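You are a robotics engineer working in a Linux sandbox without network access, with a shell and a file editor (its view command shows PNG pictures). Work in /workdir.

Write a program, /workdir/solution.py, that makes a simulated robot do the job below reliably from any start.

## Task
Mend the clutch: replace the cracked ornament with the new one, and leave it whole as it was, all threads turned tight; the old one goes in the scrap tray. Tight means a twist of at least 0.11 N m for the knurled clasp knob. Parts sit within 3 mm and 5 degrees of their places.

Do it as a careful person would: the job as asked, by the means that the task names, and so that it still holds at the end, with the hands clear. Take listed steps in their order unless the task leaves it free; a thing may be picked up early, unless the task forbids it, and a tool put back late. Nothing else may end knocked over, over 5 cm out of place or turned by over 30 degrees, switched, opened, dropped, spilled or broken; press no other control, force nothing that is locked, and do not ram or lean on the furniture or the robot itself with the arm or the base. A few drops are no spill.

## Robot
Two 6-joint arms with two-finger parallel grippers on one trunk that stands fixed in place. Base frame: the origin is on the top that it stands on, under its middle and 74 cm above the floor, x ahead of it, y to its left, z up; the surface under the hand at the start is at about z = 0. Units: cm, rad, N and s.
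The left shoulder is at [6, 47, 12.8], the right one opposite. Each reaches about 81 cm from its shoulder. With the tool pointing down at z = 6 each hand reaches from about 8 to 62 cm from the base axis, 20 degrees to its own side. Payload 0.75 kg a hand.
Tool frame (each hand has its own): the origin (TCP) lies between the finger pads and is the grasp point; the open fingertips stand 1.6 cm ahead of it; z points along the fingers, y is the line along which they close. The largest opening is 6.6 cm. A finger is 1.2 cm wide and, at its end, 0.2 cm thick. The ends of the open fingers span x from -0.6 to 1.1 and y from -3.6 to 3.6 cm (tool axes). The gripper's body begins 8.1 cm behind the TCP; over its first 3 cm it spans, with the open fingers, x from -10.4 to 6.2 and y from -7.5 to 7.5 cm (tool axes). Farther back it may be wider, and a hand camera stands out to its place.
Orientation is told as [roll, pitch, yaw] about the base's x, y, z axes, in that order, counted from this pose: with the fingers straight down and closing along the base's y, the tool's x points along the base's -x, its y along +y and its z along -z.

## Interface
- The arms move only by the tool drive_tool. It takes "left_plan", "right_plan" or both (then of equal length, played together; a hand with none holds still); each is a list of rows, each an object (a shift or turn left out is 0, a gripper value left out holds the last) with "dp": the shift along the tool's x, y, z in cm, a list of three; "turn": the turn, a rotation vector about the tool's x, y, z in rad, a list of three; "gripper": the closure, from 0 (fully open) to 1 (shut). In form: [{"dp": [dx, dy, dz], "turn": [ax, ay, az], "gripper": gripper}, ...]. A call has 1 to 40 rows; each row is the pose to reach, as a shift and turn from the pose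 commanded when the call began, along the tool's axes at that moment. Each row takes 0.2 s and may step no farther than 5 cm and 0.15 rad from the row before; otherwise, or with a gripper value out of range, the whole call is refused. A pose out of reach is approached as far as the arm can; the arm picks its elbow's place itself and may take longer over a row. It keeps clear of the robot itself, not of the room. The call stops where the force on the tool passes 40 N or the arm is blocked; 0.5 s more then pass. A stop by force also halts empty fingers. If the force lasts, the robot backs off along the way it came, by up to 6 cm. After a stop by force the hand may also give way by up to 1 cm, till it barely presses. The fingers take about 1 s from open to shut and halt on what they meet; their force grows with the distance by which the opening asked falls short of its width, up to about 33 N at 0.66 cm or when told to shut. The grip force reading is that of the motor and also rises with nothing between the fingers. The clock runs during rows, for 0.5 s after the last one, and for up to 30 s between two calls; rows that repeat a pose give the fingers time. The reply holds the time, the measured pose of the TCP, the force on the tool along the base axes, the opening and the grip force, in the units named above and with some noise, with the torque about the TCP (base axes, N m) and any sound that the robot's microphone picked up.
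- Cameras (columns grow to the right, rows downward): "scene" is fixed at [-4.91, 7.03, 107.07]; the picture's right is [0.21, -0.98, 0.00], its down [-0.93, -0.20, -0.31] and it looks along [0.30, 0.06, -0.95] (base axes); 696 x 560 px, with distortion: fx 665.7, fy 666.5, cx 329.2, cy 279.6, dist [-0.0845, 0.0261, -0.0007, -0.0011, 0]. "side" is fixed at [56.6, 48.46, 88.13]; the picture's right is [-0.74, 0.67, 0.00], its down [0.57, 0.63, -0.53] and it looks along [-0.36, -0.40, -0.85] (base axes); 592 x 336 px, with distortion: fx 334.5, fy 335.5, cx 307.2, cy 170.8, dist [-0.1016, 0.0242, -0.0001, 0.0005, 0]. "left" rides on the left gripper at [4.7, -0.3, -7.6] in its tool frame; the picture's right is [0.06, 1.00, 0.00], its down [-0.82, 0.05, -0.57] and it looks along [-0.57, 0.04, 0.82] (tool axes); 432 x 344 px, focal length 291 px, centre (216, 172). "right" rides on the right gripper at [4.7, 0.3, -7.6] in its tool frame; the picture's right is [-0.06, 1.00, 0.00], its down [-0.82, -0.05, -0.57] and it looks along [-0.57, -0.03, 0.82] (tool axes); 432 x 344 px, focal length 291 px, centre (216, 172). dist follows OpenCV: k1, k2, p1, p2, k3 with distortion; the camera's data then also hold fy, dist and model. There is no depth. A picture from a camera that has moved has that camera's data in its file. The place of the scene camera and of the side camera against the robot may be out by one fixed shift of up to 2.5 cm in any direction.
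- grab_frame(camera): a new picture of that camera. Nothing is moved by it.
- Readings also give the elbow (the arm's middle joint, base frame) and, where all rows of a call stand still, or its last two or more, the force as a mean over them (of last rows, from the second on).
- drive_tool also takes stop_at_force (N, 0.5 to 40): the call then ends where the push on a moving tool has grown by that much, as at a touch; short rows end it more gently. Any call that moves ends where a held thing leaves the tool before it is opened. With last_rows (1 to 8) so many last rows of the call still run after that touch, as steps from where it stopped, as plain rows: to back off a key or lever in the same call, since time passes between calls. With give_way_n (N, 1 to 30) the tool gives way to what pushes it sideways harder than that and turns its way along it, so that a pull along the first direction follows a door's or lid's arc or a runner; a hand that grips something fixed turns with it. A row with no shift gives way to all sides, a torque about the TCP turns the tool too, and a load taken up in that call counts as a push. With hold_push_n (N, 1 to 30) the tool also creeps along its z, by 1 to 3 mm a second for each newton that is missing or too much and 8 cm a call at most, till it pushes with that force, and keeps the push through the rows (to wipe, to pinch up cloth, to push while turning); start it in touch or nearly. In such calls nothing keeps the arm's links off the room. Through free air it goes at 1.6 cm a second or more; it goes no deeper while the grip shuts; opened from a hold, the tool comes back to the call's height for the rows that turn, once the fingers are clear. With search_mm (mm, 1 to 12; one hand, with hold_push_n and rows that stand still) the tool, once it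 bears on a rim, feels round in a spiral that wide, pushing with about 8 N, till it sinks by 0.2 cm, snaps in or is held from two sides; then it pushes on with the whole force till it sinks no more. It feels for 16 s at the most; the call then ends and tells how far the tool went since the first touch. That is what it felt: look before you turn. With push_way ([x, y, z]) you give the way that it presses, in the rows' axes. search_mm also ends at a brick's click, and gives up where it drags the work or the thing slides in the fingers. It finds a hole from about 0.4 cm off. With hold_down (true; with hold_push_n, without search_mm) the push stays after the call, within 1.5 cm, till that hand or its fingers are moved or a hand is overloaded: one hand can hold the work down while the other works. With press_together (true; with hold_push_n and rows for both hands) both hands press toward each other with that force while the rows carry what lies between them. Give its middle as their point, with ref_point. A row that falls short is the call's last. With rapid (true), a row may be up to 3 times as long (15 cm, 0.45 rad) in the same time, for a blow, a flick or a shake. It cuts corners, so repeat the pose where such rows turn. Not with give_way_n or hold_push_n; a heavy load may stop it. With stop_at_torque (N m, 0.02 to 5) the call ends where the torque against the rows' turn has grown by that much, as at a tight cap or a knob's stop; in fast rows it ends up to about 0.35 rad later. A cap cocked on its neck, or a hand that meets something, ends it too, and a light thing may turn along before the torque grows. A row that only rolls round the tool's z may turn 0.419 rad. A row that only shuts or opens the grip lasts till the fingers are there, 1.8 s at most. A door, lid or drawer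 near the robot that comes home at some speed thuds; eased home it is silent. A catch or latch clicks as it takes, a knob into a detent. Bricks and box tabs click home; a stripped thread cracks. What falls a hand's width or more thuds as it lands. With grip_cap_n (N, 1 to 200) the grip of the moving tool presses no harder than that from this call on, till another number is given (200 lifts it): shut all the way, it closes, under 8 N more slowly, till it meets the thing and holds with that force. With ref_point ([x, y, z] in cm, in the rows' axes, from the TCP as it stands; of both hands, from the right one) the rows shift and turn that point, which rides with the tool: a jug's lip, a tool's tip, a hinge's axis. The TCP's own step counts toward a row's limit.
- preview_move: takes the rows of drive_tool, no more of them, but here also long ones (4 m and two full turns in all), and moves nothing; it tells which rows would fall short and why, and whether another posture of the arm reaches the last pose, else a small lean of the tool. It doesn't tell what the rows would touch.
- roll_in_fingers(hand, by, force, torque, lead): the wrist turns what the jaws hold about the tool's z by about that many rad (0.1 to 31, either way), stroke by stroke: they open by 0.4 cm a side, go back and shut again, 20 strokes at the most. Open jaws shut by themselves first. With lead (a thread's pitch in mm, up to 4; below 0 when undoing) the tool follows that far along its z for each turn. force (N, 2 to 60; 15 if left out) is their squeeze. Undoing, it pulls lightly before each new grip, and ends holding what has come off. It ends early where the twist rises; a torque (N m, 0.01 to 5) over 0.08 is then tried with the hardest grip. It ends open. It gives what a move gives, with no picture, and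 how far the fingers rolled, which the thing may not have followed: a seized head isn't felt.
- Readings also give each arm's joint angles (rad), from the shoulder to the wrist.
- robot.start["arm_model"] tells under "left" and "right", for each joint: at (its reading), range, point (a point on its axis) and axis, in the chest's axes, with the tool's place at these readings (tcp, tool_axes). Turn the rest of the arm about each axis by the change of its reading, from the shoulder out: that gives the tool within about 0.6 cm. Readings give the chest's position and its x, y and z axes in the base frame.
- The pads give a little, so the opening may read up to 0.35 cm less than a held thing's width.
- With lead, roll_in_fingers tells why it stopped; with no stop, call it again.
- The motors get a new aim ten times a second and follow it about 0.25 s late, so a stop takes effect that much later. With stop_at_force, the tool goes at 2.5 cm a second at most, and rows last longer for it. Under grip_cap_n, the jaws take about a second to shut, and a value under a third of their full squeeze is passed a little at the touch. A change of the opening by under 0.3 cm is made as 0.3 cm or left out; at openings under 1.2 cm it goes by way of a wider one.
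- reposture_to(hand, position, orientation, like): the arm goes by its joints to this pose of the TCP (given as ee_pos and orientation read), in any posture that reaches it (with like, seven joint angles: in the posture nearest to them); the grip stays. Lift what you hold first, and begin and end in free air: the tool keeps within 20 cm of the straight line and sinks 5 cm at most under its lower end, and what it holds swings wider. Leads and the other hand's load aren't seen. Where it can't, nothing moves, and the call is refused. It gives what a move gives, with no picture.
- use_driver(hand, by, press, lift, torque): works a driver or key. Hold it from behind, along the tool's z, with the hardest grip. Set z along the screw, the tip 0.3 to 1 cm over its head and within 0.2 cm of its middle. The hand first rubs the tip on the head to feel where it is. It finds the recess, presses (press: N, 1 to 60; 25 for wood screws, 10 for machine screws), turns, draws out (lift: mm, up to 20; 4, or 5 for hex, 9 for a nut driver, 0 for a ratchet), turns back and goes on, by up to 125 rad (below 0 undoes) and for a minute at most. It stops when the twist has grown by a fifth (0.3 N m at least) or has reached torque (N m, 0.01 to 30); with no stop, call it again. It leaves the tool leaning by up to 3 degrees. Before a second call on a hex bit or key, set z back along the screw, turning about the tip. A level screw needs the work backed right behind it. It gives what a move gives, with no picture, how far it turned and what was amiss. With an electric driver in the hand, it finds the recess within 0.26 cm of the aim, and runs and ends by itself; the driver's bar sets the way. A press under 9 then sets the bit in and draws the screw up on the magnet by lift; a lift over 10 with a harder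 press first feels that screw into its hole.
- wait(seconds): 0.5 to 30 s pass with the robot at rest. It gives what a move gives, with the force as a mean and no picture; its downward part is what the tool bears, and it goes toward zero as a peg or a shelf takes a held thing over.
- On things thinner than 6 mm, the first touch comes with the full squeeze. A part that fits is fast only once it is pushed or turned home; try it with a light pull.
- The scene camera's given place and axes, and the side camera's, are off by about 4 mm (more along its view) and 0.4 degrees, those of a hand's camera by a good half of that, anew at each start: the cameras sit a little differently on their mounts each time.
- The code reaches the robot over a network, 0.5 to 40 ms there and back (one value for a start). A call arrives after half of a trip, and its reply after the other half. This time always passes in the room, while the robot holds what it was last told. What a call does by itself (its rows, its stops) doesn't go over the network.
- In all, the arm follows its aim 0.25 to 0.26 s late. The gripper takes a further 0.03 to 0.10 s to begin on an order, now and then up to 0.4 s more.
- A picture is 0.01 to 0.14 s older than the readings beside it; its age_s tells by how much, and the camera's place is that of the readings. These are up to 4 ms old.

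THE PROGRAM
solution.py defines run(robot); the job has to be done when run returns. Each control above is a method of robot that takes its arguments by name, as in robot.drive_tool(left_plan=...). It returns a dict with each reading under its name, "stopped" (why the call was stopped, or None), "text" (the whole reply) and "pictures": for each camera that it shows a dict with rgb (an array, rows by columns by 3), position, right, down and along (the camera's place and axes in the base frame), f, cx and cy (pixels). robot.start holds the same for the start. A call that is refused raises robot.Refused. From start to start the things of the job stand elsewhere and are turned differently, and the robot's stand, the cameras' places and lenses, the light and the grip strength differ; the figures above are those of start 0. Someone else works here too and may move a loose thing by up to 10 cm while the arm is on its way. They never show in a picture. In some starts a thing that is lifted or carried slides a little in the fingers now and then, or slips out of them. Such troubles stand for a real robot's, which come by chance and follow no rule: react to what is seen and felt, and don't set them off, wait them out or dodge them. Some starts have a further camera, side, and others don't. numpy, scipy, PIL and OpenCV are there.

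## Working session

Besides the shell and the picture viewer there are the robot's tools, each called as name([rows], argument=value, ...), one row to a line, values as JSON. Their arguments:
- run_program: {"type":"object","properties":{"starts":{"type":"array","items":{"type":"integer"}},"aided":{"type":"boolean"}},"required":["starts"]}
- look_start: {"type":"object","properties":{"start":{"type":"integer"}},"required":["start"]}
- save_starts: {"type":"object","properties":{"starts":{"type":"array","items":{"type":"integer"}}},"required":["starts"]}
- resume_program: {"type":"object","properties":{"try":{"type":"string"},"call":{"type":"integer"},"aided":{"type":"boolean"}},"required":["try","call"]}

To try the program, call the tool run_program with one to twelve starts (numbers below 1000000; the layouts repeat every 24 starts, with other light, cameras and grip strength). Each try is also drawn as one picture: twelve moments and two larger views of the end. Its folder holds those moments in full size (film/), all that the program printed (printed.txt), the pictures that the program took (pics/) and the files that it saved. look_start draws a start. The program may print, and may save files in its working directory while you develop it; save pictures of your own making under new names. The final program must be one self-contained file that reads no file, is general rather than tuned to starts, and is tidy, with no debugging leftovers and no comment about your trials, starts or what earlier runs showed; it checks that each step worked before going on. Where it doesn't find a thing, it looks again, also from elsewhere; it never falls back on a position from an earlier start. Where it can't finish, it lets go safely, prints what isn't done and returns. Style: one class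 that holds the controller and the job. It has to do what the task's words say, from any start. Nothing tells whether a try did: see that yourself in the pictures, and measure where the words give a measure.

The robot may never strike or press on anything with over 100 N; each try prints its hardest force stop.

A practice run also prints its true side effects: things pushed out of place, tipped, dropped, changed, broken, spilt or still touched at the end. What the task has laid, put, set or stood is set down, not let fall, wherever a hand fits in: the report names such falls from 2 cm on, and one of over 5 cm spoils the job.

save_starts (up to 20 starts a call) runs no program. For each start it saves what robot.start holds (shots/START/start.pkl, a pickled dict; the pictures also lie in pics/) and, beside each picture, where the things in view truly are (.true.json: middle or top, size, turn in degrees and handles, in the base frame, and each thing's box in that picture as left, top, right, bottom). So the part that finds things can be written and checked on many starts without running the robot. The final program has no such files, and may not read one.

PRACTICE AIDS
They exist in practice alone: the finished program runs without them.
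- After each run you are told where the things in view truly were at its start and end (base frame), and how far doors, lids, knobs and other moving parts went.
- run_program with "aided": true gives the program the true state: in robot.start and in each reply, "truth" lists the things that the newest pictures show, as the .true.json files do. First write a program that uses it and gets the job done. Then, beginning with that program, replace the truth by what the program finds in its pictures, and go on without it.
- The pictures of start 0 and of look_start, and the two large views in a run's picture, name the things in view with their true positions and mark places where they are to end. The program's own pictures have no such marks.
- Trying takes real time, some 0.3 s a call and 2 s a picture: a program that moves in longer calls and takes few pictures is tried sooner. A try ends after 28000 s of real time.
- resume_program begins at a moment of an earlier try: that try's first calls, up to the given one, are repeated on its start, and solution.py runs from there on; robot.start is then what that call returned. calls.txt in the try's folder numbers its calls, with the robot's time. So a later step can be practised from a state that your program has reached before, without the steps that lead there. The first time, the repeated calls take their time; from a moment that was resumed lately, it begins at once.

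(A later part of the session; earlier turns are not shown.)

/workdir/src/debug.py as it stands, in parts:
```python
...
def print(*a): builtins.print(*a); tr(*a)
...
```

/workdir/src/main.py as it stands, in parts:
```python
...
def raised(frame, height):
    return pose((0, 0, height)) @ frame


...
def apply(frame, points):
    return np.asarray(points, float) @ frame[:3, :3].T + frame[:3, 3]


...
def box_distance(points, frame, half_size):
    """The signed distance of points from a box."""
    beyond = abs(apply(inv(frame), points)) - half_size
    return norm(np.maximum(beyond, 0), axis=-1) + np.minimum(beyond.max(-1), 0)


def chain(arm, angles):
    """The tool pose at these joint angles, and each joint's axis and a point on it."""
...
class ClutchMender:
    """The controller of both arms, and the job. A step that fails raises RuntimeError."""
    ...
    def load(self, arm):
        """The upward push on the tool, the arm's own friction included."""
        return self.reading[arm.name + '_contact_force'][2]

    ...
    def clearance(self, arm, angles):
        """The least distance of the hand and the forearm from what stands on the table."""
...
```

```bash
cd /workdir; cat src/debug.py src/e6.py src/mk.sh dev/tr.sh dev/sheet.py dev/g2.py; ls runs | tail -30
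```

```text
# ================================================================ development wrapper
import pickle, sys, time, traceback
import builtins
TRACE = open('trace.txt', 'w')
def tr(*a): builtins.print(*a, file=TRACE, flush=True)
def print(*a): builtins.print(*a); tr(*a)
np.set_printoptions(precision=2, suppress=True, linewidth=200)
class Spy:
    def __init__(s, robot): s.r = robot; s.start = robot.start; s.Refused = robot.Refused; s.log = [('start', {}, robot.start)]; s.truth = {}; s.note(robot.start); s.t = 0
    def note(s, rep):
        for t in rep.get('truth', []):
            if 'centre' in t: s.truth[t['name']] = t
        s.t = rep.get('time', getattr(s, 't', 0))
    def __getattr__(s, name):
        def call(**k):
            rep = getattr(s.r, name)(**k); s.log.append((name, k, rep)); s.note(rep)
            if rep.get('stopped') or any('reach' in key or 'sound' in key or 'hear' in key for key in rep): (tr if 'torque grew' in str(rep.get('stopped')) else print)('      !!', len(s.log) - 1 - s.__dict__.get('extra', 0), name, rep.get('stopped'), [(key[:60], rep[key]) for key in rep if 'reach' in key or 'sound' in key or 'hear' in key])
            return rep
        return call
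def brief(v):
    if isinstance(v, SimpleNamespace):
        if hasattr(v, 'name'): return v.name
        return '{' + ' '.join(f'{k}={brief(x)}' for k, x in vars(v).items() if k not in ('covariance', 'tints', 'points', 'x')) + '}'
    if isinstance(v, np.ndarray): return f'T{v[:3, 3]}z{np.degrees(v[:2, 2]).round(1)}' if v.shape == (4, 4) else str(v) if v.size < 8 else '..'
    if isinstance(v, dict): return '..'
    if isinstance(v, (list, tuple)): return '[' + ','.join(brief(x) for x in v) + ']'
    if isinstance(v, (float, np.floating)): return f'{v:.2f}'
    return '..' if callable(v) else str(v)
FITS = []
_fit = fit_edges; _fs = fit_stones
def fit_edges(*a, **k):
    f = _fit(*a, **k); FITS.append(f); return f
def fit_stones(*a, **k):
    f = _fs(*a, **k); FITS[:] = [f]; return f
QUIET = set('fit_resting angles tool opening grab holds drive follow move shift clearance look_up choose_yaw broadside aloft seat make_arm fit_clutch adopt fit_part views steer open_to twist load ease foot nearest in_tray roll fixed_view hand_view'.split())
depth = [0]; SNAPS = {}
def trace(name, fn):
    def w(self, *a, **k):
        n = len(self.robot.log); depth[0] += 1; del FITS[:]; out = 'RAISED'
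        arm = a[0] if a and hasattr(a[0], 'mount') else None
        if name.startswith(('watch', 'spot', 'stays', 'first')) and arm is not None: self.robot.log.append(('state', {'name': name}, {'state': pickle.dumps(arm), 'args': brief(a[1:])})); self.robot.extra = getattr(self.robot, '__dict__').get('extra', 0) + 1
        n -= self.robot.__dict__.get('extra', 0) - (1 if name.startswith(('watch', 'spot', 'stays', 'first')) and arm is not None else 0)
        if depth[0] <= 4 and n - 1 not in SNAPS: SNAPS[n - 1] = pickle.dumps({k: v for k, v in vars(self).items() if k not in ('robot', 'table')} | {'reading': {k: v for k, v in self.reading.items() if k != 'pictures'}})
        try:
            out = fn(self, *a, **k); return out
        finally:
            depth[0] -= 1; s = ''; r = self.reading; T = self.robot.truth
            if name.startswith(('watch', 'spot', 'stays', 'first', 'height')) and FITS:
                f = max(FITS, key=lambda f: f.hits); s += f' hits {f.hits:.0f} share {f.share:.2f}'
            if name in ('watch_clutch', 'first_sight') and arm.clutch is not None: s += f' clutch {brief(arm.clutch)} sd {np.sqrt(np.diag(arm.doubt))[12:15]}'
            if name in ('spot', 'stays') and out is True:
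                tn = {'knob': 'knurled clasp knob', 'new ornament': 'ornament'}.get(a[1].name, a[1].name); s += f' rest {a[1].place} axis {a[1].rest[:3, 2]}' + (f' TRUE {T[tn]["centre"]} tilt {T[tn]["tilt"]}' if tn in T else '')
            if name == 'calibrate': s += f' dq {np.degrees(arm.offsets)} floor {arm.floor:.2f}'
            if name in ('watch_held', 'watch_clutch', 'slide', 'stroke', 'grasp', 'centre') and arm.part and arm.clutch is not None:
                rel = inv(arm.clutch) @ self.tool(arm) @ arm.held
                if name == 'watch_held': s += f' held {brief(arm.held)}'
                tn = {'knob': 'knurled clasp knob', 'new ornament': 'ornament'}.get(arm.part.name, arm.part.name)
                if norm(rel[:2, 3]) < 3:
                    s += f' rel {(self.tool(arm) @ arm.held - arm.clutch)[:3, 3]} tilt {np.degrees(np.arccos(min(rel[2, 2], 1))):.1f}'
                    if tn in T and 'box clutch' in T and 'truth' in r: s += f' TRUE {np.array(T[tn]["centre"]) - T["box clutch"]["centre"] - (0, 0, 4.1)} tilt {T[tn]["tilt"]} yaw {T[tn]["yaw"]} cl {T["box clutch"]["centre"]} {T["box clutch"]["tilt"]}'
                elif tn in T and 'truth' in r: s += f' TRUE {T[tn]["centre"]} tilt {T[tn]["tilt"]}'
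            if name in ('stroke', 'grasp'): s += f' undone {self.undone:.1f} tw {self.twist(arm):.2f} open {self.opening(arm)} F {r[arm.name + "_contact_force"]} M {r[arm.name + "_moment"]}'
            if name == 'settle': s += f' miss {(self.tool(arm) - a[1])[:3, 3]} {np.degrees(turn_of(inv(a[1]) @ self.tool(arm)))}'
            m = len(self.robot.log) - self.robot.__dict__.get('extra', 0)
            if out == 'RAISED' if isinstance(out, str) else name != 'centre' or sys._getframe(1).f_code.co_name != 'slide': (print if name == 'tighten' else tr)(f'{"  " * depth[0]}[{n}-{m - 1} t{self.robot.t:.0f}] {name}({",".join(brief(x) for x in a)}) -> {brief(out)}{s}')
    return w
for _n, _f in list(vars(ClutchMender).items()):
    if callable(_f) and not _n.startswith('_') and _n not in QUIET: setattr(ClutchMender, _n, trace(_n, _f))
def run(robot):
    spy = Spy(robot); t = time.time(); job = None
    try:
        if 'RESUME' in globals():
            job = ClutchMender.__new__(ClutchMender); job.robot = spy; vars(job).update(pickle.load(open(f'/workdir/runs/{RESUME[0]}/job.pkl', 'rb')))
            if len(RESUME) > 1: vars(job).update(pickle.loads(pickle.load(open(f'/workdir/runs/{RESUME[0]}/snaps.pkl', 'rb'))[RESUME[1]]))
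            fresh = ClutchMender(SimpleNamespace(start=pickle.load(open(f'/workdir/runs/{RESUME[0]}/log.pkl', 'rb'))[0][2])); spy.log[0] = ('start', {}, fresh.reading)
            for key in ('old', 'new', 'knob'): vars(getattr(job, key)).update({k: v for k, v in vars(getattr(fresh, key)).items() if k != 'place'})
        else: job = ClutchMender(spy)
        (experiment if 'experiment' in globals() else ClutchMender.mend)(job)
    except Exception: tr(traceback.format_exc()); builtins.print("CRASH", traceback.format_exc()[-400:])
    print('real', round(time.time() - t), 'cpu', round(time.process_time()), 'sim', spy.t)
    pickle.dump(SNAPS, open('snaps.pkl', 'wb')); pickle.dump(spy.log, open('log.pkl', 'wb'))
    if job: pickle.dump({k: v for k, v in vars(job).items() if k != 'robot'}, open('job.pkl', 'wb'))


# practice only: let each carried part fall once, somewhere on its way
import random
def experiment(job):
    rng = random.Random(int(abs(job.robot.start['pictures']['scene']['position'][0]) * 1000))
    drive = job.drive; state = dict(done=set(), gone=0.0, key=None, at=0)
    def spoiled(arm, rows, **options):
        if arm.part and not arm.on_stud and 'dp' in rows[0]:
            key = (arm.part.name, arm.part is job.knob and job.new.place is not None)
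            if key != state['key']: state.update(key=key, gone=0.0, at=rng.uniform(3, 22) if key in (('knob', False), ('cracked ornament', False)) else rng.uniform(12, 32))
            if key not in state['done']:
                last = np.zeros(3)
                for i, row in enumerate(rows):
                    state['gone'] += norm(np.array(row['dp']) - last); last = np.array(row['dp'])
                    if state['gone'] > state['at']:
                        state['done'].add(key); rows = [dict(r) for r in rows[:i + 2]]
                        rows[i]['gripper'] = max(0.0, 1 - (arm.part.width + 1.2) / FULL_OPENING); rows += rows[-1:] * 2
                        part = arm.part; n = len(job.robot.log) - job.robot.__dict__.get('extra', 0)
                        try: return drive(arm, rows, **options)
                        finally:
                            arm.command = job.angles(arm)
                            print('   DROP', n, key[0], (job.tool(arm) - job.clutch)[:3, 3].round())
        return drive(arm, rows, **options)
    ClutchMender.drive = lambda self, *a, **k: spoiled(*a, **k)
    job.mend()
#!/bin/bash
# usage: mk.sh [experiment file]
cd /workdir/src; cat main.py debug.py $1 > ../solution.py; python3 -m py_compile ../solution.py && echo built
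#!/bin/bash
# tr.sh RUN from to : trace lines whose first call number is within the range
awk -v a=$2 -v b=$3 '{s=$0; sub(/^ */,"",s); if (match(s,/^\[[0-9]+-[0-9]+/)) {split(substr(s,2,RLENGTH-1),q,"-"); n=q[2]} if (n>=a && n<=b) print s}' /workdir/runs/$1/trace.txt | grep -v "plan(\|park(\|use(\|grip_pose\|watch_both\|travel(\|face(" | sed 's/ sd \[[^]]*\]//; s/ -> None//' | cut -c1-${4:-230}
import sys
from PIL import Image
p=f'/workdir/runs/{sys.argv[1]}/pics/'
ims=[Image.open(p+n+'.png').convert('RGB').resize((432,344)) for n in sys.argv[2:]]
W=Image.new('RGB',(432*3,344*((len(ims)+2)//3)))
for i,im in enumerate(ims): W.paste(im,(432*(i%3),344*(i//3)))
W.save('/tmp/m.png')
import sys,pickle,warnings; warnings.simplefilter('ignore')
sys.path.insert(0,'/workdir/src')
from main import *
job=ClutchMender.__new__(ClutchMender); vars(job).update(pickle.load(open(f'/workdir/runs/{sys.argv[1]}/job.pkl','rb')))
job.travel=lambda arm,t: job.aloft(arm,posture(arm,t))
part=getattr(job,sys.argv[2]); p=part.place if len(sys.argv)<4 else np.array(eval(sys.argv[3]),float); part.place=p
print(p)
for arm in job.arms:
    for lean in LEANS+(0.75,-0.5): print(arm.name,lean,np.round(job.choose_yaw(arm,p,lean,part.grip,4.5),2),end='; ')
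    print()
    for d,steep in ((20,False),(14,True)):
        try: job.face(arm,p,d,0,steep); print('look ok')
        except RuntimeError as e: print(e)
031_start84
031_start85
031_start86
031_start87
031_start88
031_start89
031_start90
031_start91
031_start92
031_start93
031_start94
032_start100
032_start101
032_start102
032_start103
032_start104
032_start95
032_start96
032_start97
032_start98
032_start99
033_start95
034_start100
034_start101
034_start102
034_start95
034_start96
034_start97
034_start98
034_start99
```

```bash
cd /workdir; for s in 95 100 102; do echo == $s; grep -v "tighten" runs/034_start$s/printed.txt | cut -c1-200 | head -40; done
```

```text
== 95
      !! 117 drive_tool None [('heard', 'thud')]
   DROP 117 knob [-11.   3.   2.]
Could not take the knob off: the knob slipped out of the fingers.
      !! 159 drive_tool None [('heard', 'thud')]
   DROP 159 cracked ornament [ 1. 14.  8.]
Could not put the cracked ornament in the tray: the cracked ornament slipped out of the fingers.
      !! 251 drive_tool None [('heard', 'thud')]
   DROP 251 new ornament [ 8. -1.  9.]
Could not fit the new ornament: the new ornament slipped out of the fingers.
      !! 422 drive_tool stopped in row 3 (left hand): the force on the tool passed its limit at 40 N (the readings are from after the stop); the commanded pose is now the measured one []
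Could not screw the knob on tight: the left arm was stopped: stopped in row 3 (left hand): the force on the tool passed its limit at 40 N (the readings are from after the stop); the commanded pose is 
      !! 458 drive_tool None [('heard', 'thud')]
   DROP 458 knob [-6.  6.  9.]
Could not screw the knob on tight: the knob slipped out of the fingers.
The clutch is mended.
real 828 cpu 79 sim 922.5
== 100
      !! 97 drive_tool None [('heard', 'thud')]
   DROP 97 knob [-1. -0.  8.]
Could not take the knob off: the knob slipped out of the fingers.
      !! 139 drive_tool None [('heard', 'thud')]
   DROP 139 cracked ornament [3. 4. 8.]
Could not put the cracked ornament in the tray: the cracked ornament slipped out of the fingers.
Could not put the cracked ornament in the tray: the cracked ornament is not where it was.
      !! 285 drive_tool stopped in row 11 (right hand): the arm was blocked (upper arm on something outside); the commanded pose is now the measured one []
Could not put the cracked ornament in the tray: the cracked ornament is not to be seen.
Could not put the cracked ornament in the tray: the cracked ornament is not where it was.
Could not put the cracked ornament in the tray: the cracked ornament is not seen in the tray.
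      !! 483 drive_tool None [('heard', 'thud')]
   DROP 483 new ornament [ 9. 19.  9.]
Could not fit the new ornament: the new ornament slipped out of the fingers.
      !! 586 drive_tool None [('heard', 'thud')]
   DROP 586 knob [-17.  -1.   8.]
Could not screw the knob on tight: the knob slipped out of the fingers.
The clutch is mended.
real 926 cpu 91 sim 1089.3
== 102
      !! 94 drive_tool stopped in row 1 (left hand): the held thing left the tool; the commanded pose is now the measured one []
Could not take the knob off: the knob slipped out of the fingers.
      !! 132 drive_tool None [('heard', 'thud')]
   DROP 132 knob [-5.  1.  8.]
Could not take the knob off: the knob slipped out of the fingers.
   DROP 178 cracked ornament [-1.  5.  8.]
Could not put the cracked ornament in the tray: the cracked ornament slipped out of the fingers.
Could not put the cracked ornament in the tray: the cracked ornament is not seen in the tray.
Could not put the cracked ornament in the tray: the cracked ornament is not where it was.
      !! 310 drive_tool None [('heard', 'thud')]
   DROP 310 new ornament [ -6. -15.   9.]
Could not fit the new ornament: the new ornament slipped out of the fingers.
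      !! 331 drive_tool None [('right hand out of reach, approached as far as the arm can', "row 19 (row 19: the arm would meet the robot's body; short by 0.1 cm and 0.07 rad)")]
Could not fit the new ornament: the right arm fell short.
      !! 353 drive_tool None [('right hand out of reach, approached as far as the arm can', "row 10 (row 10: the arm would meet the robot's body; short by 0.2 cm and 0.105 rad)")]
Could not fit the new ornament: the right arm fell short.
      !! 381 drive_tool None [('right hand out of reach, approached as far as the arm can', "row 16 (row 16: the arm would meet the robot's body; short by 0.2 cm and 0.122 rad)")]
Could not fit the new ornament: the right arm fell short.
      !! 403 drive_tool None [('right hand out of reach, approached as far as the arm can', "row 19 (row 19: the arm would meet the robot's body; short by 0.2 cm and 0.157 rad)")]
Could not fit the new ornament: the right arm fell short.
      !! 425 drive_tool None [('right hand out of reach, approached as far as the arm can', "row 10 (row 10: the arm would meet the robot's body; short by 0.2 cm and 0.07 rad)")]
Could not fit the new ornament: the right arm fell short.
      !! 453 drive_tool None [('right hand out of reach, approached as far as the arm can', "row 16 (row 16: the arm would meet the robot's body; short by 0.2 cm and 0.105 rad)")]
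Could not fit the new ornament: the right arm fell short.
      !! 475 drive_tool None [('right hand out of reach, approached as far as the arm can', "row 18 (row 18: the arm would meet the robot's body; short by 0.2 cm and 0.14 rad)")]
Could not fit the new ornament: the right arm fell short.
      !! 497 drive_tool None [('right hand out of reach, approached as far as the arm can', "row 10 (row 10: the arm would meet the robot's body; short by 0.2 cm and 0.122 rad)")]
Could not fit the new ornament: the right arm fell short.
      !! 525 drive_tool None [('right hand out of reach, approached as far as the arm can', "row 16 (row 16: the arm would meet the robot's body; short by 0.1 cm and 0.105 rad)")]
Could not fit the new ornament: the right arm fell short.
Not done: fit the new ornament; screw the knob on tight.
real 692 cpu 97 sim 794.9
```

```bash
cd /workdir; dev/tr.sh 034_start95 395 430 220; cat dev/k4.py; cat dev/k5.py | head -40
```

```text
[396-395 t516] watch_held(right,..) -> True hits 15 share 0.75 held T[0.11 0.02 0.85]z[1.3 0.7] rel [-0.02  0.01  3.1 ] tilt 0.8 TRUE [0.  0.  3.1] tilt 1 yaw -60.0 cl [29.1, 0.1, 8.0] 0
[396-395 t516] watch_clutch(right,..,True) -> True hits 75 share 0.97 clutch T[29.3   0.02 12.59]z[-0.4 -0.2] rel [-0.01 -0.02  3.14] tilt 0.8 TRUE [0.  0.  3.1] tilt 1 yaw -60.0 cl [29.1, 0.1, 8.0] 0
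[396-395 t516] caught(right) -> True
[377-395 t516] offer(right,-0.06,0)
[396-406 t525] slide(right,[0.09 0.01 1.85],T[29.3   0.02 12.59]z[-0.4 -0.2],-0.50,0.15) -> False rel [-0.07 -0.06  1.1 ] tilt 1.6 TRUE [ 0.  -0.1  1.1] tilt 2 yaw -61.0 cl [29.1, 0.1, 8.0] 0
[411-410 t530] watch_clutch(right,..,True) -> True hits 115 share 0.98 clutch T[29.32  0.04 12.58]z[-0.2 -0.1]
[409-410 t530] height_on_stud(right,new ornament) -> 0.05 hits 15 share 0.59
[255-410 t530] fit_new_ornament(True)
[414-420 t546] spot(left,knob) -> True hits 66 share 0.82 rest [18.67  6.44  0.7 ] axis [-0.03 -0.02 -1.  ] TRUE [20.0, 7.3, 1.0] tilt 170
[421-420 t546] righting_grip(left,knob) -> [T[18.32  5.56  1.55]z[15.4 37.2],0.95]
!! 422 drive_tool stopped in row 3 (left hand): the force on the tool passed its limit at 40 N (the readings are from after the stop); the commanded pose is now the measured one []
[422-422 t551] settle(left,T[18.32  5.56  4.55]z[15.4 37.2],0.30) -> RAISED miss [2.18 0.53 2.46] [-0.57 -0.19 -7.14]
[421-422 t551] reach_table(left,knob,T[18.32  5.56  1.55]z[15.4 37.2]) -> RAISED
[413-422 t551] pick_up(left,knob,0) -> RAISED
[413-422 t551] fetch(knob,[29.31  0.03 15.58],[left],[0]) -> RAISED
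[411-422 t551] put_knob_on(False) -> RAISED
Could not screw the knob on tight: the left arm was stopped: stopped in row 3 (left hand): the force on the tool passed its limit at 40 N (the readings are from after the stop); the commanded pose is now the measured one
[423-426 t558] let_go()
[430-429 t564] watch_clutch(left,..,True) -> True hits 126 share 0.98 clutch T[27.49 -1.06 12.27]z[ 0.7 -0. ]
import sys,pickle,collections
sys.path.insert(0,'/workdir/src')
from main import *
np.set_printoptions(precision=2,suppress=True,linewidth=170)
D=pickle.load(open('/tmp/parts.pkl','rb')); J,R=pickle.load(open('/tmp/patches.pkl','rb'))
def old(r): return 0.3<r['size']<1.6 and r['fill']>0.6 and r['paper']<0.2 and r['wood']+r['red']>0.3
def why(r): return 'size' if not 0.3<r['size']<1.6 else 'fill' if r['fill']<=0.6 else 'paper' if r['paper']>=0.2 else 'ground'
for name in ('ornament','cracked ornament','knurled clasp knob'):
    for hand in (False,True):
        A=[r for r in R if r['name']==name and r['hand']==hand]
        tp=[r for r in A if r['true']==name]; fp=[r for r in A if r['true']!=name and old(r)]
        print(name,'hand' if hand else 'fixed','true',len(tp),'missed',collections.Counter(why(r) for r in tp if not old(r)),'false',len(fp),collections.Counter(r['true'] for r in fp))
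exec(open('k4.py').read().split("for name in")[0])
def tile(r,s=110):
    e=D[r['j']]; u=project(e['p'],apply(inv(e['C']),r['mid'])); h=int(e['p']['f']*5/norm(r['mid']-e['C'][:3,3]))
    im=cv2.getRectSubPix(e['p']['rgb'],(2*h,2*h),tuple(map(float,u))); im=cv2.resize(im,(s,s))[...,::-1].copy()
    for k,t in enumerate((f"{e['run'][1:3]}:{e['run'][9:]}@{e['i']}",f"{r['mid'][0]:.0f},{r['mid'][1]:.0f} s{r['size']:.1f}")): cv2.putText(im,t,(1,10+k*95),0,0.38,(255,0,0),1)
    return im
def sheet(groups,n=12):
    rows=[]
    for g in groups:
        seen={}
        for r in g: seen.setdefault((D[r['j']]['run'],tuple((r['mid'][:2]/6).round())),r)
        g=list(seen.values()); g=g[::max(1,len(g)//n)][:n]
        rows.append(np.hstack([tile(r) for r in g]+[np.zeros((110,110,3),np.uint8)]*(n-len(g))))
    cv2.imwrite('/tmp/m.png',np.vstack(rows))
if __name__=='__main__':
    N=('ornament','cracked ornament','knurled clasp knob')
    sheet([[r for r in R if r['name']==n and r['true'] is None and old(r)] for n in N]+[[r for r in R if r['name']==n and r['true']==n and not old(r)] for n in N])
```

```bash
cd /workdir; ls runs/034_start95/ runs/034_start95/pics | tail -30; grep -n "^ *4[12][0-9]" runs/034_start95/calls.txt | cut -c1-200 | head -20; cat > dev/i1.py <<'E'
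import sys,pickle,warnings; warnings.simplefilter('ignore')
sys.path.insert(0,'/workdir/src')
from main import *
np.set_printoptions(precision=2,suppress=True,linewidth=170)
L=[e for e in pickle.load(open(f'/workdir/runs/{sys.argv[1]}/log.pkl','rb')) if e[0]!='state']
a,b=int(sys.argv[2]),int(sys.argv[3])
for i in range(a,b+1):
    n,k,r=L[i]
    h='left' if 'left_plan' in k else 'right'
    if n=='drive_tool':
        rows=k[h+'_plan']
        print(i,h,len(rows),np.array(rows[-1].get('dp',[0,0,0])),np.array(rows[-1].get('turn',[0,0,0])),'->',r[h+'_ee_pos'],r[h+'_joint angles'],'F',r[h+'_contact_force'],'elbow',r[h+'_elbow'],r['stopped'])
    else: print(i,n,k)
print([(t['name'],t.get('centre'),t.get('yaw')) for t in L[b][2].get('truth',[])])
E
python3 dev/i1.py 034_start95 412 424
```

```text
577_right.json
577_right.png
582_right.json
582_right.png
594_right.json
594_right.png
617_right.json
617_right.png
621_right.json
621_right.png
624_right.json
624_right.png
640_right.json
640_right.png
644_right.json
644_right.png
648_right.json
648_right.png
652_right.json
652_right.png
663_right.json
663_right.png
673_right.json
673_right.png
682_right.json
682_right.png
687_right.json
687_right.png
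745_right.json
745_right.png
410:410 530.2 s grab_frame
411:411 531.3 s drive_tool
412:412 535.1 s drive_tool
413:413 536.0 s drive_tool
414:414 539.7 s drive_tool
415:415 541.2 s drive_tool
416:416 541.2 s grab_frame
417:417 543.4 s drive_tool
418:418 544.4 s drive_tool
419:419 546.1 s drive_tool
420:420 546.1 s grab_frame
421:421 550.0 s drive_tool
422:422 551.0 s drive_tool
423:423 551.7 s drive_tool
424:424 553.6 s drive_tool
425:425 557.6 s drive_tool
426:426 558.5 s drive_tool
427:427 562.8 s drive_tool
428:428 563.5 s drive_tool
429:429 563.6 s grab_frame
412 right 16 [ 36.07 -21.82  -5.83] [-0.05 -0.01  1.1 ] -> [27.69, -45.04, 27.44] [0.045, -0.435, 0.0, 1.843, 0.051, 1.766, 0.129] F [3.9, 2.0, 1.3] elbow [-1.18, -47.31, 42.5] None
413 left 1 [0 0 0] [0 0 0] -> [28.86, 46.78, 28.2] [0.035, -0.417, 0.0, 1.803, -0.031, 1.752, -0.075] F [0.2, -0.1, -0.3] elbow [-0.71, 47.19, 42.6] None
414 left 14 [  7.8  -36.71   5.65] [-0.04 -0.1   1.29] -> [17.79, 11.57, 20.78] [1.306, 0.044, 0.0, 1.59, -0.105, 1.503, -0.072] F [-1.5, 6.2, -2.7] elbow [7.9, 40.0, 42.5] None
415 left 5 [-0.37 -0.26 10.42] [ 0.04 -0.    0.02] -> [18.32, 10.91, 11.03] [1.274, 0.124, 0.0, 1.817, -0.068, 1.175, -0.115] F [-0.5, -1.0, 2.2] elbow [8.79, 37.82, 41.81] None
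416 grab_frame {'camera': 'left'}
417 left 5 [-0.15  0.62 -9.47] [-0.    0.   -0.02] -> [18.38, 11.1, 19.34] [1.274, 0.08, 0.0, 1.59, -0.066, 1.484, -0.12] F [-0.6, -0.1, -3.7] elbow [8.4, 39.0, 42.19] None
418 left 2 [-5.54  1.66 -0.94] [ 0.02  0.18 -0.03] -> [20.87, 5.91, 21.04] [1.253, 0.398, 0.0, 1.087, -0.07, 1.824, -0.122] F [-3.1, 8.5, -3.5] elbow [11.29, 30.69, 38.1] None
419 left 6 [-2.72 -0.55 14.09] [0.   0.03 0.03] -> [20.57, 5.07, 7.52] [1.264, 0.492, 0.0, 1.393, -0.063, 1.436, -0.124] F [-4.5, 0.2, 5.9] elbow [11.89, 28.5, 36.38] None
420 grab_frame {'camera': 'left'}
421 left 11 [ 0.07 -0.61  2.91] [-0.26  0.6   0.62] -> [22.11, 6.19, 7.16] [1.396, 0.805, 0.0, 1.051, -0.487, 1.943, -0.578] F [-5.8, 24.6, 25.3] elbow [10.49, 21.7, 29.28] None
422 left 4 [-2.79 -1.58  0.67] [ 0.01 -0.    0.13] -> [22.11, 6.11, 7.17] [1.396, 0.806, 0.0, 1.045, -0.489, 1.943, -0.583] F [2.1, -6.2, 1.4] elbow [10.51, 21.59, 29.29] stopped in row 3 (left hand): the force on the tool passed its limit at 40 N (the readings are from after the stop); the commanded pose is now the measured one
423 left 1 [0 0 0] [0 0 0] -> [22.11, 6.11, 7.17] [1.396, 0.806, 0.0, 1.047, -0.489, 1.941, -0.583] F [0.5, -4.8, 0.8] elbow [10.51, 21.59, 29.29] None
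424 left 6 [10.01  0.88 -9.46] [-0.16 -0.31 -0.02] -> [22.14, 6.3, 20.31] [1.396, 0.461, 0.0, 1.101, -0.482, 1.873, -0.688] F [0.7, -4.4, -0.7] elbow [9.2, 28.6, 36.99] None
[('ornament', [29.2, -0.2, 13.1], -55.0), ('knurled clasp knob', [20.0, 7.3, 1.0], -136.0), ('cracked ornament', [31.0, 30.1, 1.4], -145.0), ('scrap tray', None, -72.0), ('box clutch', [29.1, -0.1, 8.0], -90.0), ('scrap tray', [31.4, 30.8, 1.3], -72.0), ('leaflet', [65.1, 11.2, 13.3], -100.0)]
```

```bash
cd /workdir; python3 dev/sheet.py 034_start95 416_left 420_left; cat > /tmp/x.py <<'E'
import sys,pickle,warnings; warnings.simplefilter('ignore')
sys.path.insert(0,'/workdir/src')
from main import *
np.set_printoptions(precision=2,suppress=True,linewidth=170)
S=pickle.load(open('/workdir/runs/034_start95/snaps.pkl','rb'))
print([k for k in S if 405<k<425])
job=ClutchMender.__new__(ClutchMender); vars(job).update(pickle.load(open('/workdir/runs/034_start95/job.pkl','rb')))
vars(job).update(pickle.loads(S[420]))
arm=job.arms[0]
q=np.array([1.396, 0.806, 0.0, 1.045, -0.489, 1.943, -0.583])[arm.joints]*arm.signs+arm.offsets
F,_,J=chain(arm,q)
print('off',np.degrees(arm.offsets),'tool',F, 'joints',J,'clutch',job.clutch,'armclutch',arm.clutch, job.clearance(arm,q))
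P=apply(inv(job.clutch),apply(F,job.hand_points)); d=box_distance(apply(F,job.hand_points), raised(job.clutch, -6), (8.5, 2.4, 5.5)); i=d.argsort()[:5]
print(job.hand_points[i],P[i],d[i])
print(apply(inv(job.clutch)@F@arm.mount,(0,0,0)))
E
python3 /tmp/x.py; ls runs/034_start95/ runs/034_start95/film
```

```text
[408, 410, 412, 422, 423]
runs/034_start95/:
calls.txt
film
film.png
job.pkl
log.pkl
pics
printed.txt
snaps.pkl
solution.py
trace.txt

runs/034_start95/film:
00_0s.png
01_41s.png
02_75s.png
03_127s.png
04_191s.png
05_267s.png
06_342s.png
07_479s.png
08_571s.png
09_670s.png
10_783s.png
11_923s.pngTraceback (most recent call last):
  File "/workdir/dev/sheet.py", line 4, in <module>
    ims=[Image.open(p+n+'.png').convert('RGB').resize((432,344)) for n in sys.argv[2:]]
         ~~~~~~~~~~^^^^^^^^^^^^
    fp = builtins.open(filename, "rb")
FileNotFoundError: [Errno 2] No such file or directory: '/workdir/runs/034_start95/pics/416_left.png'
Traceback (most recent call last):
  File "/tmp/x.py", line 8, in <module>
    vars(job).update(pickle.loads(S[420]))
                                  ~^^^^^
KeyError: 420
```

View /tmp/m.png

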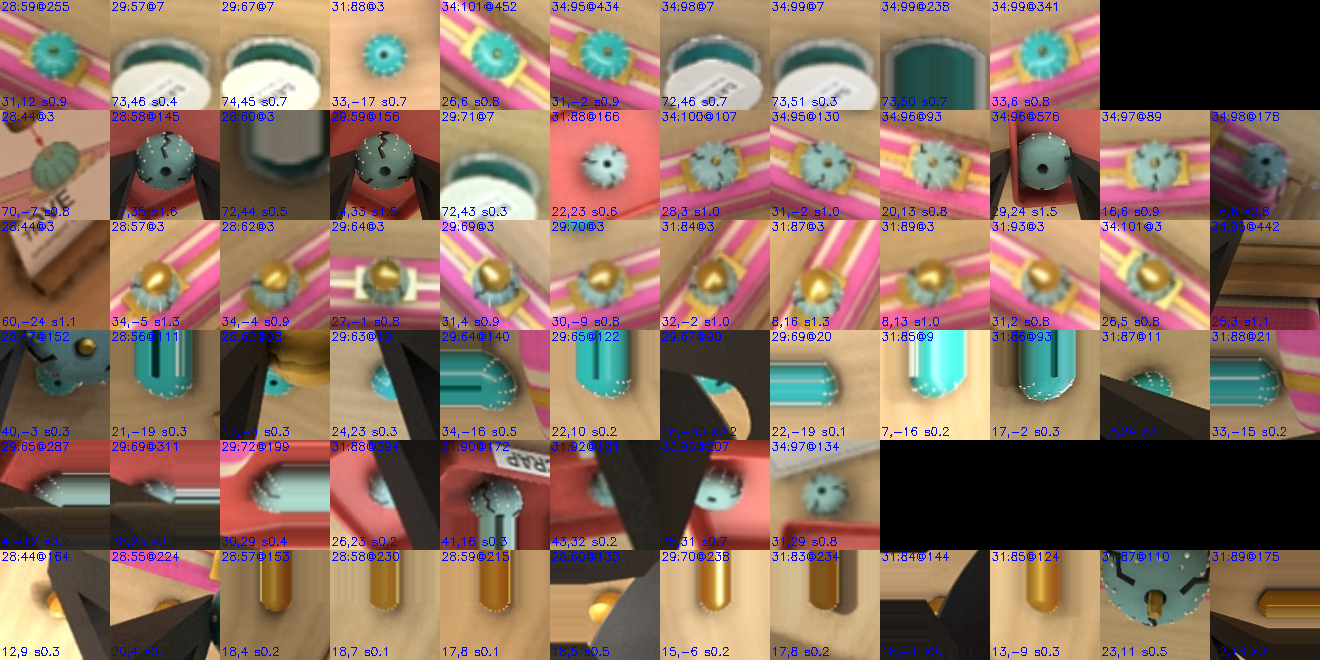

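```bash
cd /workdir; ls runs/034_start95/pics | grep "^4[0-3].*png"; sed -i 's/S\[420\]/S[422]/' /tmp/x.py; python3 /tmp/x.py; python3 dev/sheet.py 034_start95 $(ls runs/034_start95/pics | grep "^4[12].*png" | sed 's/.png//')
```

```text
401_right.png
404_right.png
415_right.png
418_right.png
423_right.png
425_right.png
431_right.png
438_right.png
[408, 410, 412, 422, 423]
off [ 0.57 -0.36  0.21  3.85  0.54  6.97] tool [[ 0.16  0.95  0.28 20.5 ]
 [ 0.7  -0.3   0.64  6.09]
 [ 0.7   0.09 -0.71  7.  ]
 [ 0.    0.    0.    1.  ]] joints [[ 6.   47.    8.01]
 [ 6.   47.   12.81]
 [10.22 21.68 29.44]
 [13.37  2.7  23.97]
 [14.95 -6.78 21.23]
 [17.86 -0.02 13.77]] clutch [[ 0.01  1.   -0.   29.32]
 [-1.    0.01 -0.    0.04]
 [-0.    0.    1.   12.58]
 [ 0.    0.    0.    1.  ]] armclutch [[-0.03  1.    0.01 27.47]
 [-1.   -0.03  0.01 -0.83]
 [ 0.01 -0.01  1.   12.27]
 [ 0.    0.    0.    1.  ]] 1.2909096212498967
[[ 1.5   5.5  -1.5 ]
 [ 0.    7.5  -7.  ]
 [-1.5   7.5  -7.  ]
 [ 0.15  5.5  -1.5 ]
 [ 1.5   5.5  -2.75]] [[-4.49 -3.77 -2.94]
 [ 0.71 -3.66  0.14]
 [ 1.76 -3.91 -0.9 ]
 [-3.54 -3.99 -3.87]
 [-3.69 -4.12 -2.04]] [1.34 1.39 1.49 1.57 1.69]
[ -4.49 -10.59   3.31]
```

View /tmp/m.png

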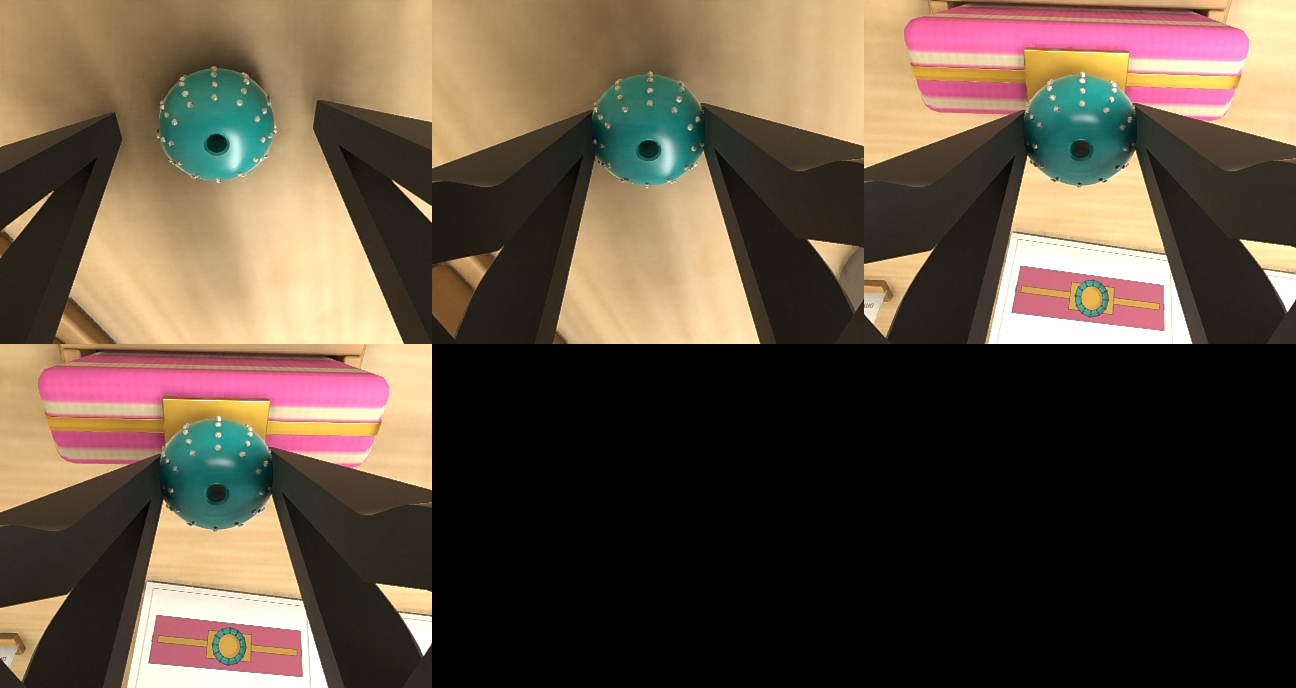

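```bash
cd /workdir; dev/tr.sh 034_start100 138 400 200 | grep -v "slide\|settle\|watch_\|centre\|first_sight" | head -70
```

```text
[138-139 t185] hover(left,[35.14 26.55  1.47],0) -> RAISED
[108-139 t185] scrap_old_ornament(False) -> RAISED
Could not put the cracked ornament in the tray: the cracked ornament slipped out of the fingers.
[140-142 t191] let_go()
[143-147 t198] height_on_stud(left,cracked ornament) hits 130 share 0.89
[148-150 t204] search(tray,2.50,[35.14 26.55  0.4 ],..) -> T[35.05 26.55  0.4 ]z[0. 0.]
[148-150 t204] find_tray()
[170-180 t242] calibrate(right) dq [ 0.1  -0.43 -0.16 -0.79 -0.95  0.38] floor 0.25
[151-212 t284] search(cracked ornament,1.00,[26.7   9.21  0.  ],..) -> [43.63 -4.69  1.25]
[151-212 t284] find(cracked ornament)
[216-222 t301] spot(left,cracked ornament) -> False
[213-222 t301] pick_up(left,cracked ornament,0.30) -> RAISED
[213-222 t301] fetch(cracked ornament,[35.05 26.55  1.4 ],[left,right]) -> RAISED
[143-222 t301] scrap_old_ornament(True) -> RAISED
Could not put the cracked ornament in the tray: the cracked ornament is not where it was.
[223-226 t309] let_go()
[227-231 t316] height_on_stud(left,cracked ornament) hits 134 share 0.92
[232-234 t321] search(tray,2.50,[35.05 26.55  0.4 ],..) -> T[35.05 26.55  0.4 ]z[0. 0.]
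[232-234 t321] find_tray()
!! 285 drive_tool stopped in row 11 (right hand): the arm was blocked (upper arm on something outside); the commanded pose is now the measured one []
[235-289 t398] search(cracked ornament,1.00,[43.72 -5.56  1.33],..) -> RAISED
[235-289 t398] find(cracked ornament) -> RAISED
[227-289 t398] scrap_old_ornament(True) -> RAISED
Could not put the cracked ornament in the tray: the cracked ornament is not to be seen.
[290-293 t403] let_go()
[294-301 t417] calibrate(left) dq [ 0.01 -0.15 -0.83  1.   -0.47  0.3 ] floor 0.41
[302-305 t422] height_on_stud(left,cracked ornament) hits 142 share 0.93
[306-308 t427] search(tray,2.50,[35.05 26.55  0.4 ],..) -> T[35.05 26.55  0.4 ]z[0. 0.]
[306-308 t427] find_tray()
[311-321 t446] calibrate(right) dq [ 0.24 -0.59 -0.11 -0.73 -0.84  0.34] floor 0.37
[309-339 t470] search(cracked ornament,1.00,[43.72 -5.56  1.33],..) -> [43.82 -4.92  1.37]
[309-339 t470] find(cracked ornament)
[343-349 t488] spot(left,cracked ornament) -> False
[340-349 t488] pick_up(left,cracked ornament,0.30) -> RAISED
[340-349 t488] fetch(cracked ornament,[35.05 26.55  1.4 ],[left,right]) -> RAISED
[294-349 t488] scrap_old_ornament(True) -> RAISED
Could not put the cracked ornament in the tray: the cracked ornament is not where it was.
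[350-353 t496] let_go()
[354-358 t503] height_on_stud(left,cracked ornament) hits 134 share 0.94
[359-361 t508] search(tray,2.50,[35.05 26.55  0.4 ],..) -> T[35.05 26.55  0.4 ]z[0. 0.]
[359-361 t508] find_tray()
[362-390 t546] search(cracked ornament,1.00,[43.87 -5.39  1.29],..) -> [43.48 -5.29  1.37]
[362-390 t546] find(cracked ornament)
[394-400 t563] spot(left,cracked ornament) -> True hits 64 share 0.67 rest [43.65 -5.29  1.4 ] axis [-0. -0.  1.] TRUE [54.7, 31.7, 1.0] tilt 178
```

```bash
cd /workdir; dev/tr.sh 034_start102 176 360 200 | grep -v "slide\|settle\|watch_\|centre\|first_sight" | head -60; python3 dev/i1.py 034_start102 326 333 | cut -c1-260
```

```text
[161-176 t218] lift_off(left) -> True
[144-176 t218] take_old_ornament_off() -> {arm=left lean=0 yaws=[0.00,-0.75]}
DROP 178 cracked ornament [-1.  5.  8.]
[177-178 t220] hover(left,[18.03 26.13  1.47],0) -> RAISED
[144-178 t220] scrap_old_ornament(False) -> RAISED
Could not put the cracked ornament in the tray: the cracked ornament slipped out of the fingers.
[179-181 t226] let_go()
[182-184 t231] height_on_stud(left,cracked ornament) -> 0.28 hits 111 share 0.97
[185-204 t249] reach_stud(left,cracked ornament,0)
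[205-205 t250] grasp(left,cracked ornament,T[24.23  0.37 13.15]z[0.5 0.4]) rel [0.01 0.12 0.94] tilt 0.3 TRUE [0.  0.1 1. ] tilt 0 yaw -85.0 cl [23.9, 0.1, 8.0] 0 undone 42.1 tw 0.03 open 3.62 F [-0.8
[206-221 t260] lift_off(left) -> True
[185-221 t260] take_old_ornament_off() -> {arm=left lean=0 yaws=[0.00,-0.75]}
[222-224 t266] hover(left,[18.03 26.13  1.47],0)
[225-225 t266] over_tray(left,1.20) -> True
[226-238 t277] put_down(left,[18.03 26.13  1.47])
[182-242 t281] scrap_old_ornament(True) -> RAISED
Could not put the cracked ornament in the tray: the cracked ornament is not seen in the tray.
[243-246 t287] let_go()
[247-251 t294] height_on_stud(left,cracked ornament) hits 131 share 0.94
[252-254 t300] search(tray,2.50,[18.03 26.13  0.4 ],..) -> T[18.1  26.25  0.4 ]z[0. 0.]
[252-254 t300] find_tray()
[255-255 t300] search(cracked ornament,1.00,[18.06 26.12  1.55],..) -> [18.88 26.91  1.  ]
[255-255 t300] find(cracked ornament)
[257-259 t307] spot(left,cracked ornament) -> False
[256-259 t307] pick_up(left,cracked ornament,0) -> RAISED
[256-259 t307] fetch(cracked ornament,[18.1  26.25  1.4 ],[left,right]) -> RAISED
[247-259 t307] scrap_old_ornament(True) -> RAISED
Could not put the cracked ornament in the tray: the cracked ornament is not where it was.
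[260-263 t312] let_go()
[264-271 t325] calibrate(left) dq [-0.24  0.3  -0.08 -2.61  1.59  3.14] floor 0.38
[272-275 t331] height_on_stud(left,cracked ornament) hits 139 share 0.92
[276-278 t336] search(tray,2.50,[18.1  26.25  0.4 ],..) -> T[18.1  26.25  0.4 ]z[0. 0.]
[276-278 t336] find_tray()
[279-279 t336] search(cracked ornament,1.00,[18.88 26.91  1.  ],..) -> [18.88 26.9   1.  ]
[279-279 t336] find(cracked ornament)
[264-279 t336] scrap_old_ornament(True)
[280-280 t336] search(new ornament,1.00,None,..) -> [ 16.93 -20.13   1.  ]
[280-280 t336] find(new ornament)
[281-288 t353] calibrate(right) dq [ 0.12 -0.2  -0.32  1.45 -0.62 -2.07] floor 0.34
[290-296 t363] spot(right,new ornament) -> True hits 4 share 0.44 rest [ 17.35 -20.68   1.47] axis [-0.  0.  1.] TRUE [16.6, -20.5, 1.0] tilt 0
[299-299 t365] stays(right,new ornament) -> True hits 20 share 0.85 rest [ 17.3  -20.65   1.48] axis [-0.  0.  1.] TRUE [16.6, -20.5, 1.0] tilt 0
[305-305 t369] stays(right,new ornament) -> True hits 17 share 0.72 rest [ 17.31 -20.68   1.44] axis [-0.  0.  1.] TRUE [16.6, -20.5, 1.0] tilt 0
[297-305 t369] reach_table(right,new ornament,T[ 17.43 -20.5    2.42]z[0. 0.]) -> True
[306-306 t370] grasp(right,new ornament,T[ 17.31 -20.68   1.44]z[0. 0.]) TRUE [16.7, -20.2, 1.0] tilt 1 undone 42.1 tw -0.05 open 3.39 F [-0.8, -1.4, 4.0] M [0.11, 0.0, -0.05]
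[281-308 t372] pick_up(right,new ornament,0) -> True
[281-308 t372] fetch(new ornament,[24.41  0.82 13.48],[left,right]) -> {arm=right lean=0 yaws=[1.18,0.00]}
!! 310 drive_tool None [('heard', 'thud')]
DROP 310 new ornament [ -6. -15.   9.]
[309-310 t375] offer(right,0.00,0) -> RAISED
[280-310 t375] fit_new_ornament(False) -> RAISED
Could not fit the new ornament: the new ornament slipped out of the fingers.
[311-313 t380] let_go()
[314-318 t388] height_on_stud(right,new ornament) hits 2 share 0.11
[319-321 t393] search(new ornament,1.00,[ 19.16 -15.49   0.  ],..) -> [ -1.94 -29.79   1.  ]
[319-321 t393] find(new ornament)
[323-330 t411] spot(right,new ornament) -> True hits 7 share 0.73 rest [ -1.59 -30.06   0.94] axis [ 0.03 -0.02 -1.  ] TRUE [-2.1, -30.1, 1.0] tilt 180
[331-330 t411] righting_grip(right,new ornament) -> [T[ -0.65 -30.05   1.78]z[-40.3   0. ],0.95]
!! 331 drive_tool None [('right hand out of reach, approached as far as the arm can', "row 19 (row 19: the arm would meet the robot's body; short by 0.1 cm and 0.07 rad)")]
[331-331 t417] reach_table(right,new ornament,T[ -0.65 -30.05   1.78]z[-40.3   0. ]) -> RAISED
[322-331 t417] pick_up(right,new ornament,0) -> RAISED
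326 grab_frame {'camera': 'right'}
327 right 5 [-0.35  0.25 -9.66] [-0.   -0.   -0.01] -> [3.05, -31.42, 19.93] [1.728, -0.658, 0.0, 2.239, 0.024, 1.587, -1.218] F [1.2, 0.5, -4.0] elbow [8.1, -60.5, 40.21] None
328 right 12 [-5.87 -0.8  -0.63] [-0.07  0.2   0.61] -> [-2.47, -29.55, 20.86] [2.046, -0.403, 0.0, 2.053, -0.023, 1.705, -0.291] F [2.7, -3.9, -4.7] elbow [8.9, -52.58, 42.69] None
329 right 6 [-2.96 -0.72 13.46] [0.   0.   0.02] -> [-2.73, -28.89, 7.52] [2.046, -0.229, 0.0, 2.375, -0.028, 1.201, -0.265] F [-0.7, 0.9, 3.0] elbow [6.5, -47.92, 43.41] None
330 grab_frame {'camera': 'right'}
331 right 21 [ 0.87 -0.52  2.48] [-1.13  0.23  2.03] -> [-1.49, -29.43, 5.43] [1.248, -0.178, 0.0, 2.642, 0.771, 1.15, 0.513] F [0.1, 1.3, 2.5] elbow [6.2, -46.5, 43.39] None
332 left 1 [0 0 0] [0 0 0] -> [28.84, 44.11, 28.03] [0.059, -0.428, 0.0, 1.819, 0.079, 1.726, 0.002] F [-0.6, -1.4, -0.5] elbow [-1.02, 47.4, 42.6] None
333 right 1 [0 0 0] [0 0 0] -> [-1.51, -29.44, 5.43] [1.248, -0.176, 0.0, 2.644, 0.773, 1.148, 0.513] F [0.3, 1.6, 2.3] elbow [6.2, -46.5, 43.39] None
[('ornament', [-2.1, -30.1, 1.0], 113.0), ('knurled clasp knob', [7.4, 2.9, 1.0], 85.0), ('cracked ornament', [18.3, 25.9, 1.4], -128.0), ('scrap tray', None, -79.0), ('scrap tray', [17.6, 25.8, 1.3], -79.0), ('box clutch', [23.9, 0.1, 8.0], -90.0)]
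```

```bash
cd /workdir; cat > dev/pic.py <<'E'
import sys,pickle,numpy as np,cv2
ims=[]
for spec in sys.argv[1:]:
    run,calls=spec.split(':')
    L=[e for e in pickle.load(open(f'/workdir/runs/{run}/log.pkl','rb')) if e[0]!='state']
    if '-' in calls: a,b=map(int,calls.split('-')); idx=[i for i in range(a,min(b+1,len(L))) if L[i][0]=='grab_frame']
    else: idx=list(map(int,calls.split(',')))
    for i in idx:
        for n,p in L[i][2]['pictures'].items():
            im=cv2.resize(p['rgb'],(432,344))[...,::-1].copy(); cv2.putText(im,f'{run[-6:]} {i} {n}',(3,14),0,0.5,(255,0,0),1); ims.append(im)
ims+= [np.zeros_like(ims[0])]*(-len(ims)%3)
cv2.imwrite('/tmp/m.png',np.vstack([np.hstack(ims[i:i+3]) for i in range(0,len(ims),3)]))
E
python3 dev/pic.py 034_start102:239-259 034_start100:151-160; dev/tr.sh 034_start100 400 480 200 | grep -v "slide\|settle\|watch_\|centre\|first_sight" | head -40
```

```text
[394-400 t563] spot(left,cracked ornament) -> True hits 64 share 0.67 rest [43.65 -5.29  1.4 ] axis [-0. -0.  1.] TRUE [54.7, 31.7, 1.0] tilt 178
[403-403 t567] stays(left,cracked ornament) -> True hits 58 share 0.60 rest [43.57 -5.33  1.62] axis [ 0. -0.  1.] TRUE [54.7, 31.7, 1.0] tilt 178
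[415-415 t576] stays(left,cracked ornament) -> True hits 59 share 0.61 rest [43.63 -5.29  1.49] axis [ 0. -0.  1.] TRUE [54.7, 31.7, 1.0] tilt 178
[401-415 t576] reach_table(left,cracked ornament,T[43.6  -5.22  2.36]z[  9.9 -13.7]) -> True
[416-416 t577] grasp(left,cracked ornament,T[43.63 -5.29  1.49]z[0. 0.]) TRUE [54.7, 31.7, 1.0] tilt 178 undone 42.0 tw -0.06 open 3.33 F [-1.7, 4.0, 0.3] M [-0.01, 0.07, -0.08]
[391-417 t579] pick_up(left,cracked ornament,0.30) -> True
[391-417 t579] fetch(cracked ornament,[35.05 26.55  1.4 ],[left,right]) -> {arm=left lean=0.30 yaws=[-0.95,0.29]}
[418-421 t587] hover(left,[35.05 26.55  1.81],0.30)
[422-422 t587] over_tray(left,1.20) -> True
[423-434 t598] put_down(left,[35.05 26.55  1.81])
[354-438 t602] scrap_old_ornament(True) -> RAISED
Could not put the cracked ornament in the tray: the cracked ornament is not seen in the tray.
[439-442 t608] let_go()
[443-447 t615] height_on_stud(left,cracked ornament) hits 133 share 0.93
[448-450 t620] search(tray,2.50,[35.05 26.55  0.4 ],..) -> T[35.05 26.55  0.4 ]z[0. 0.]
[448-450 t620] find_tray()
[451-459 t628] search(cracked ornament,1.00,[35.36 26.43  2.31],..) -> [34.97 26.31  1.41]
[451-459 t628] find(cracked ornament)
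[443-459 t628] scrap_old_ornament(True)
[460-462 t631] search(new ornament,1.00,None,..) -> [35.22 26.46  1.  ]
[460-462 t631] find(new ornament)
[464-470 t643] spot(left,new ornament) -> True hits 4 share 0.56 rest [35.23 26.41  1.98] axis [-0.  0.  1.] TRUE [43.3, -4.9, 1.0] tilt 0
[473-473 t646] stays(left,new ornament) -> True hits 18 share 0.68 rest [35.19 26.4   2.05] axis [-0.  0.  1.] TRUE [43.3, -4.9, 1.0] tilt 0
[478-478 t649] stays(left,new ornament) -> True hits 16 share 0.72 rest [35.22 26.45  1.98] axis [-0. -0.  1.] TRUE [43.3, -4.9, 1.0] tilt 0
[471-478 t649] reach_table(left,new ornament,T[35.42 26.35  2.93]z[ 0. -0.]) -> True
[479-479 t650] grasp(left,new ornament,T[35.22 26.45  1.98]z[0. 0.]) TRUE [43.3, -4.9, 1.0] tilt 0 undone 42.0 tw 0.07 open 3.65 F [1.3, -0.6, 4.5] M [0.17, 0.02, 0.07]
```

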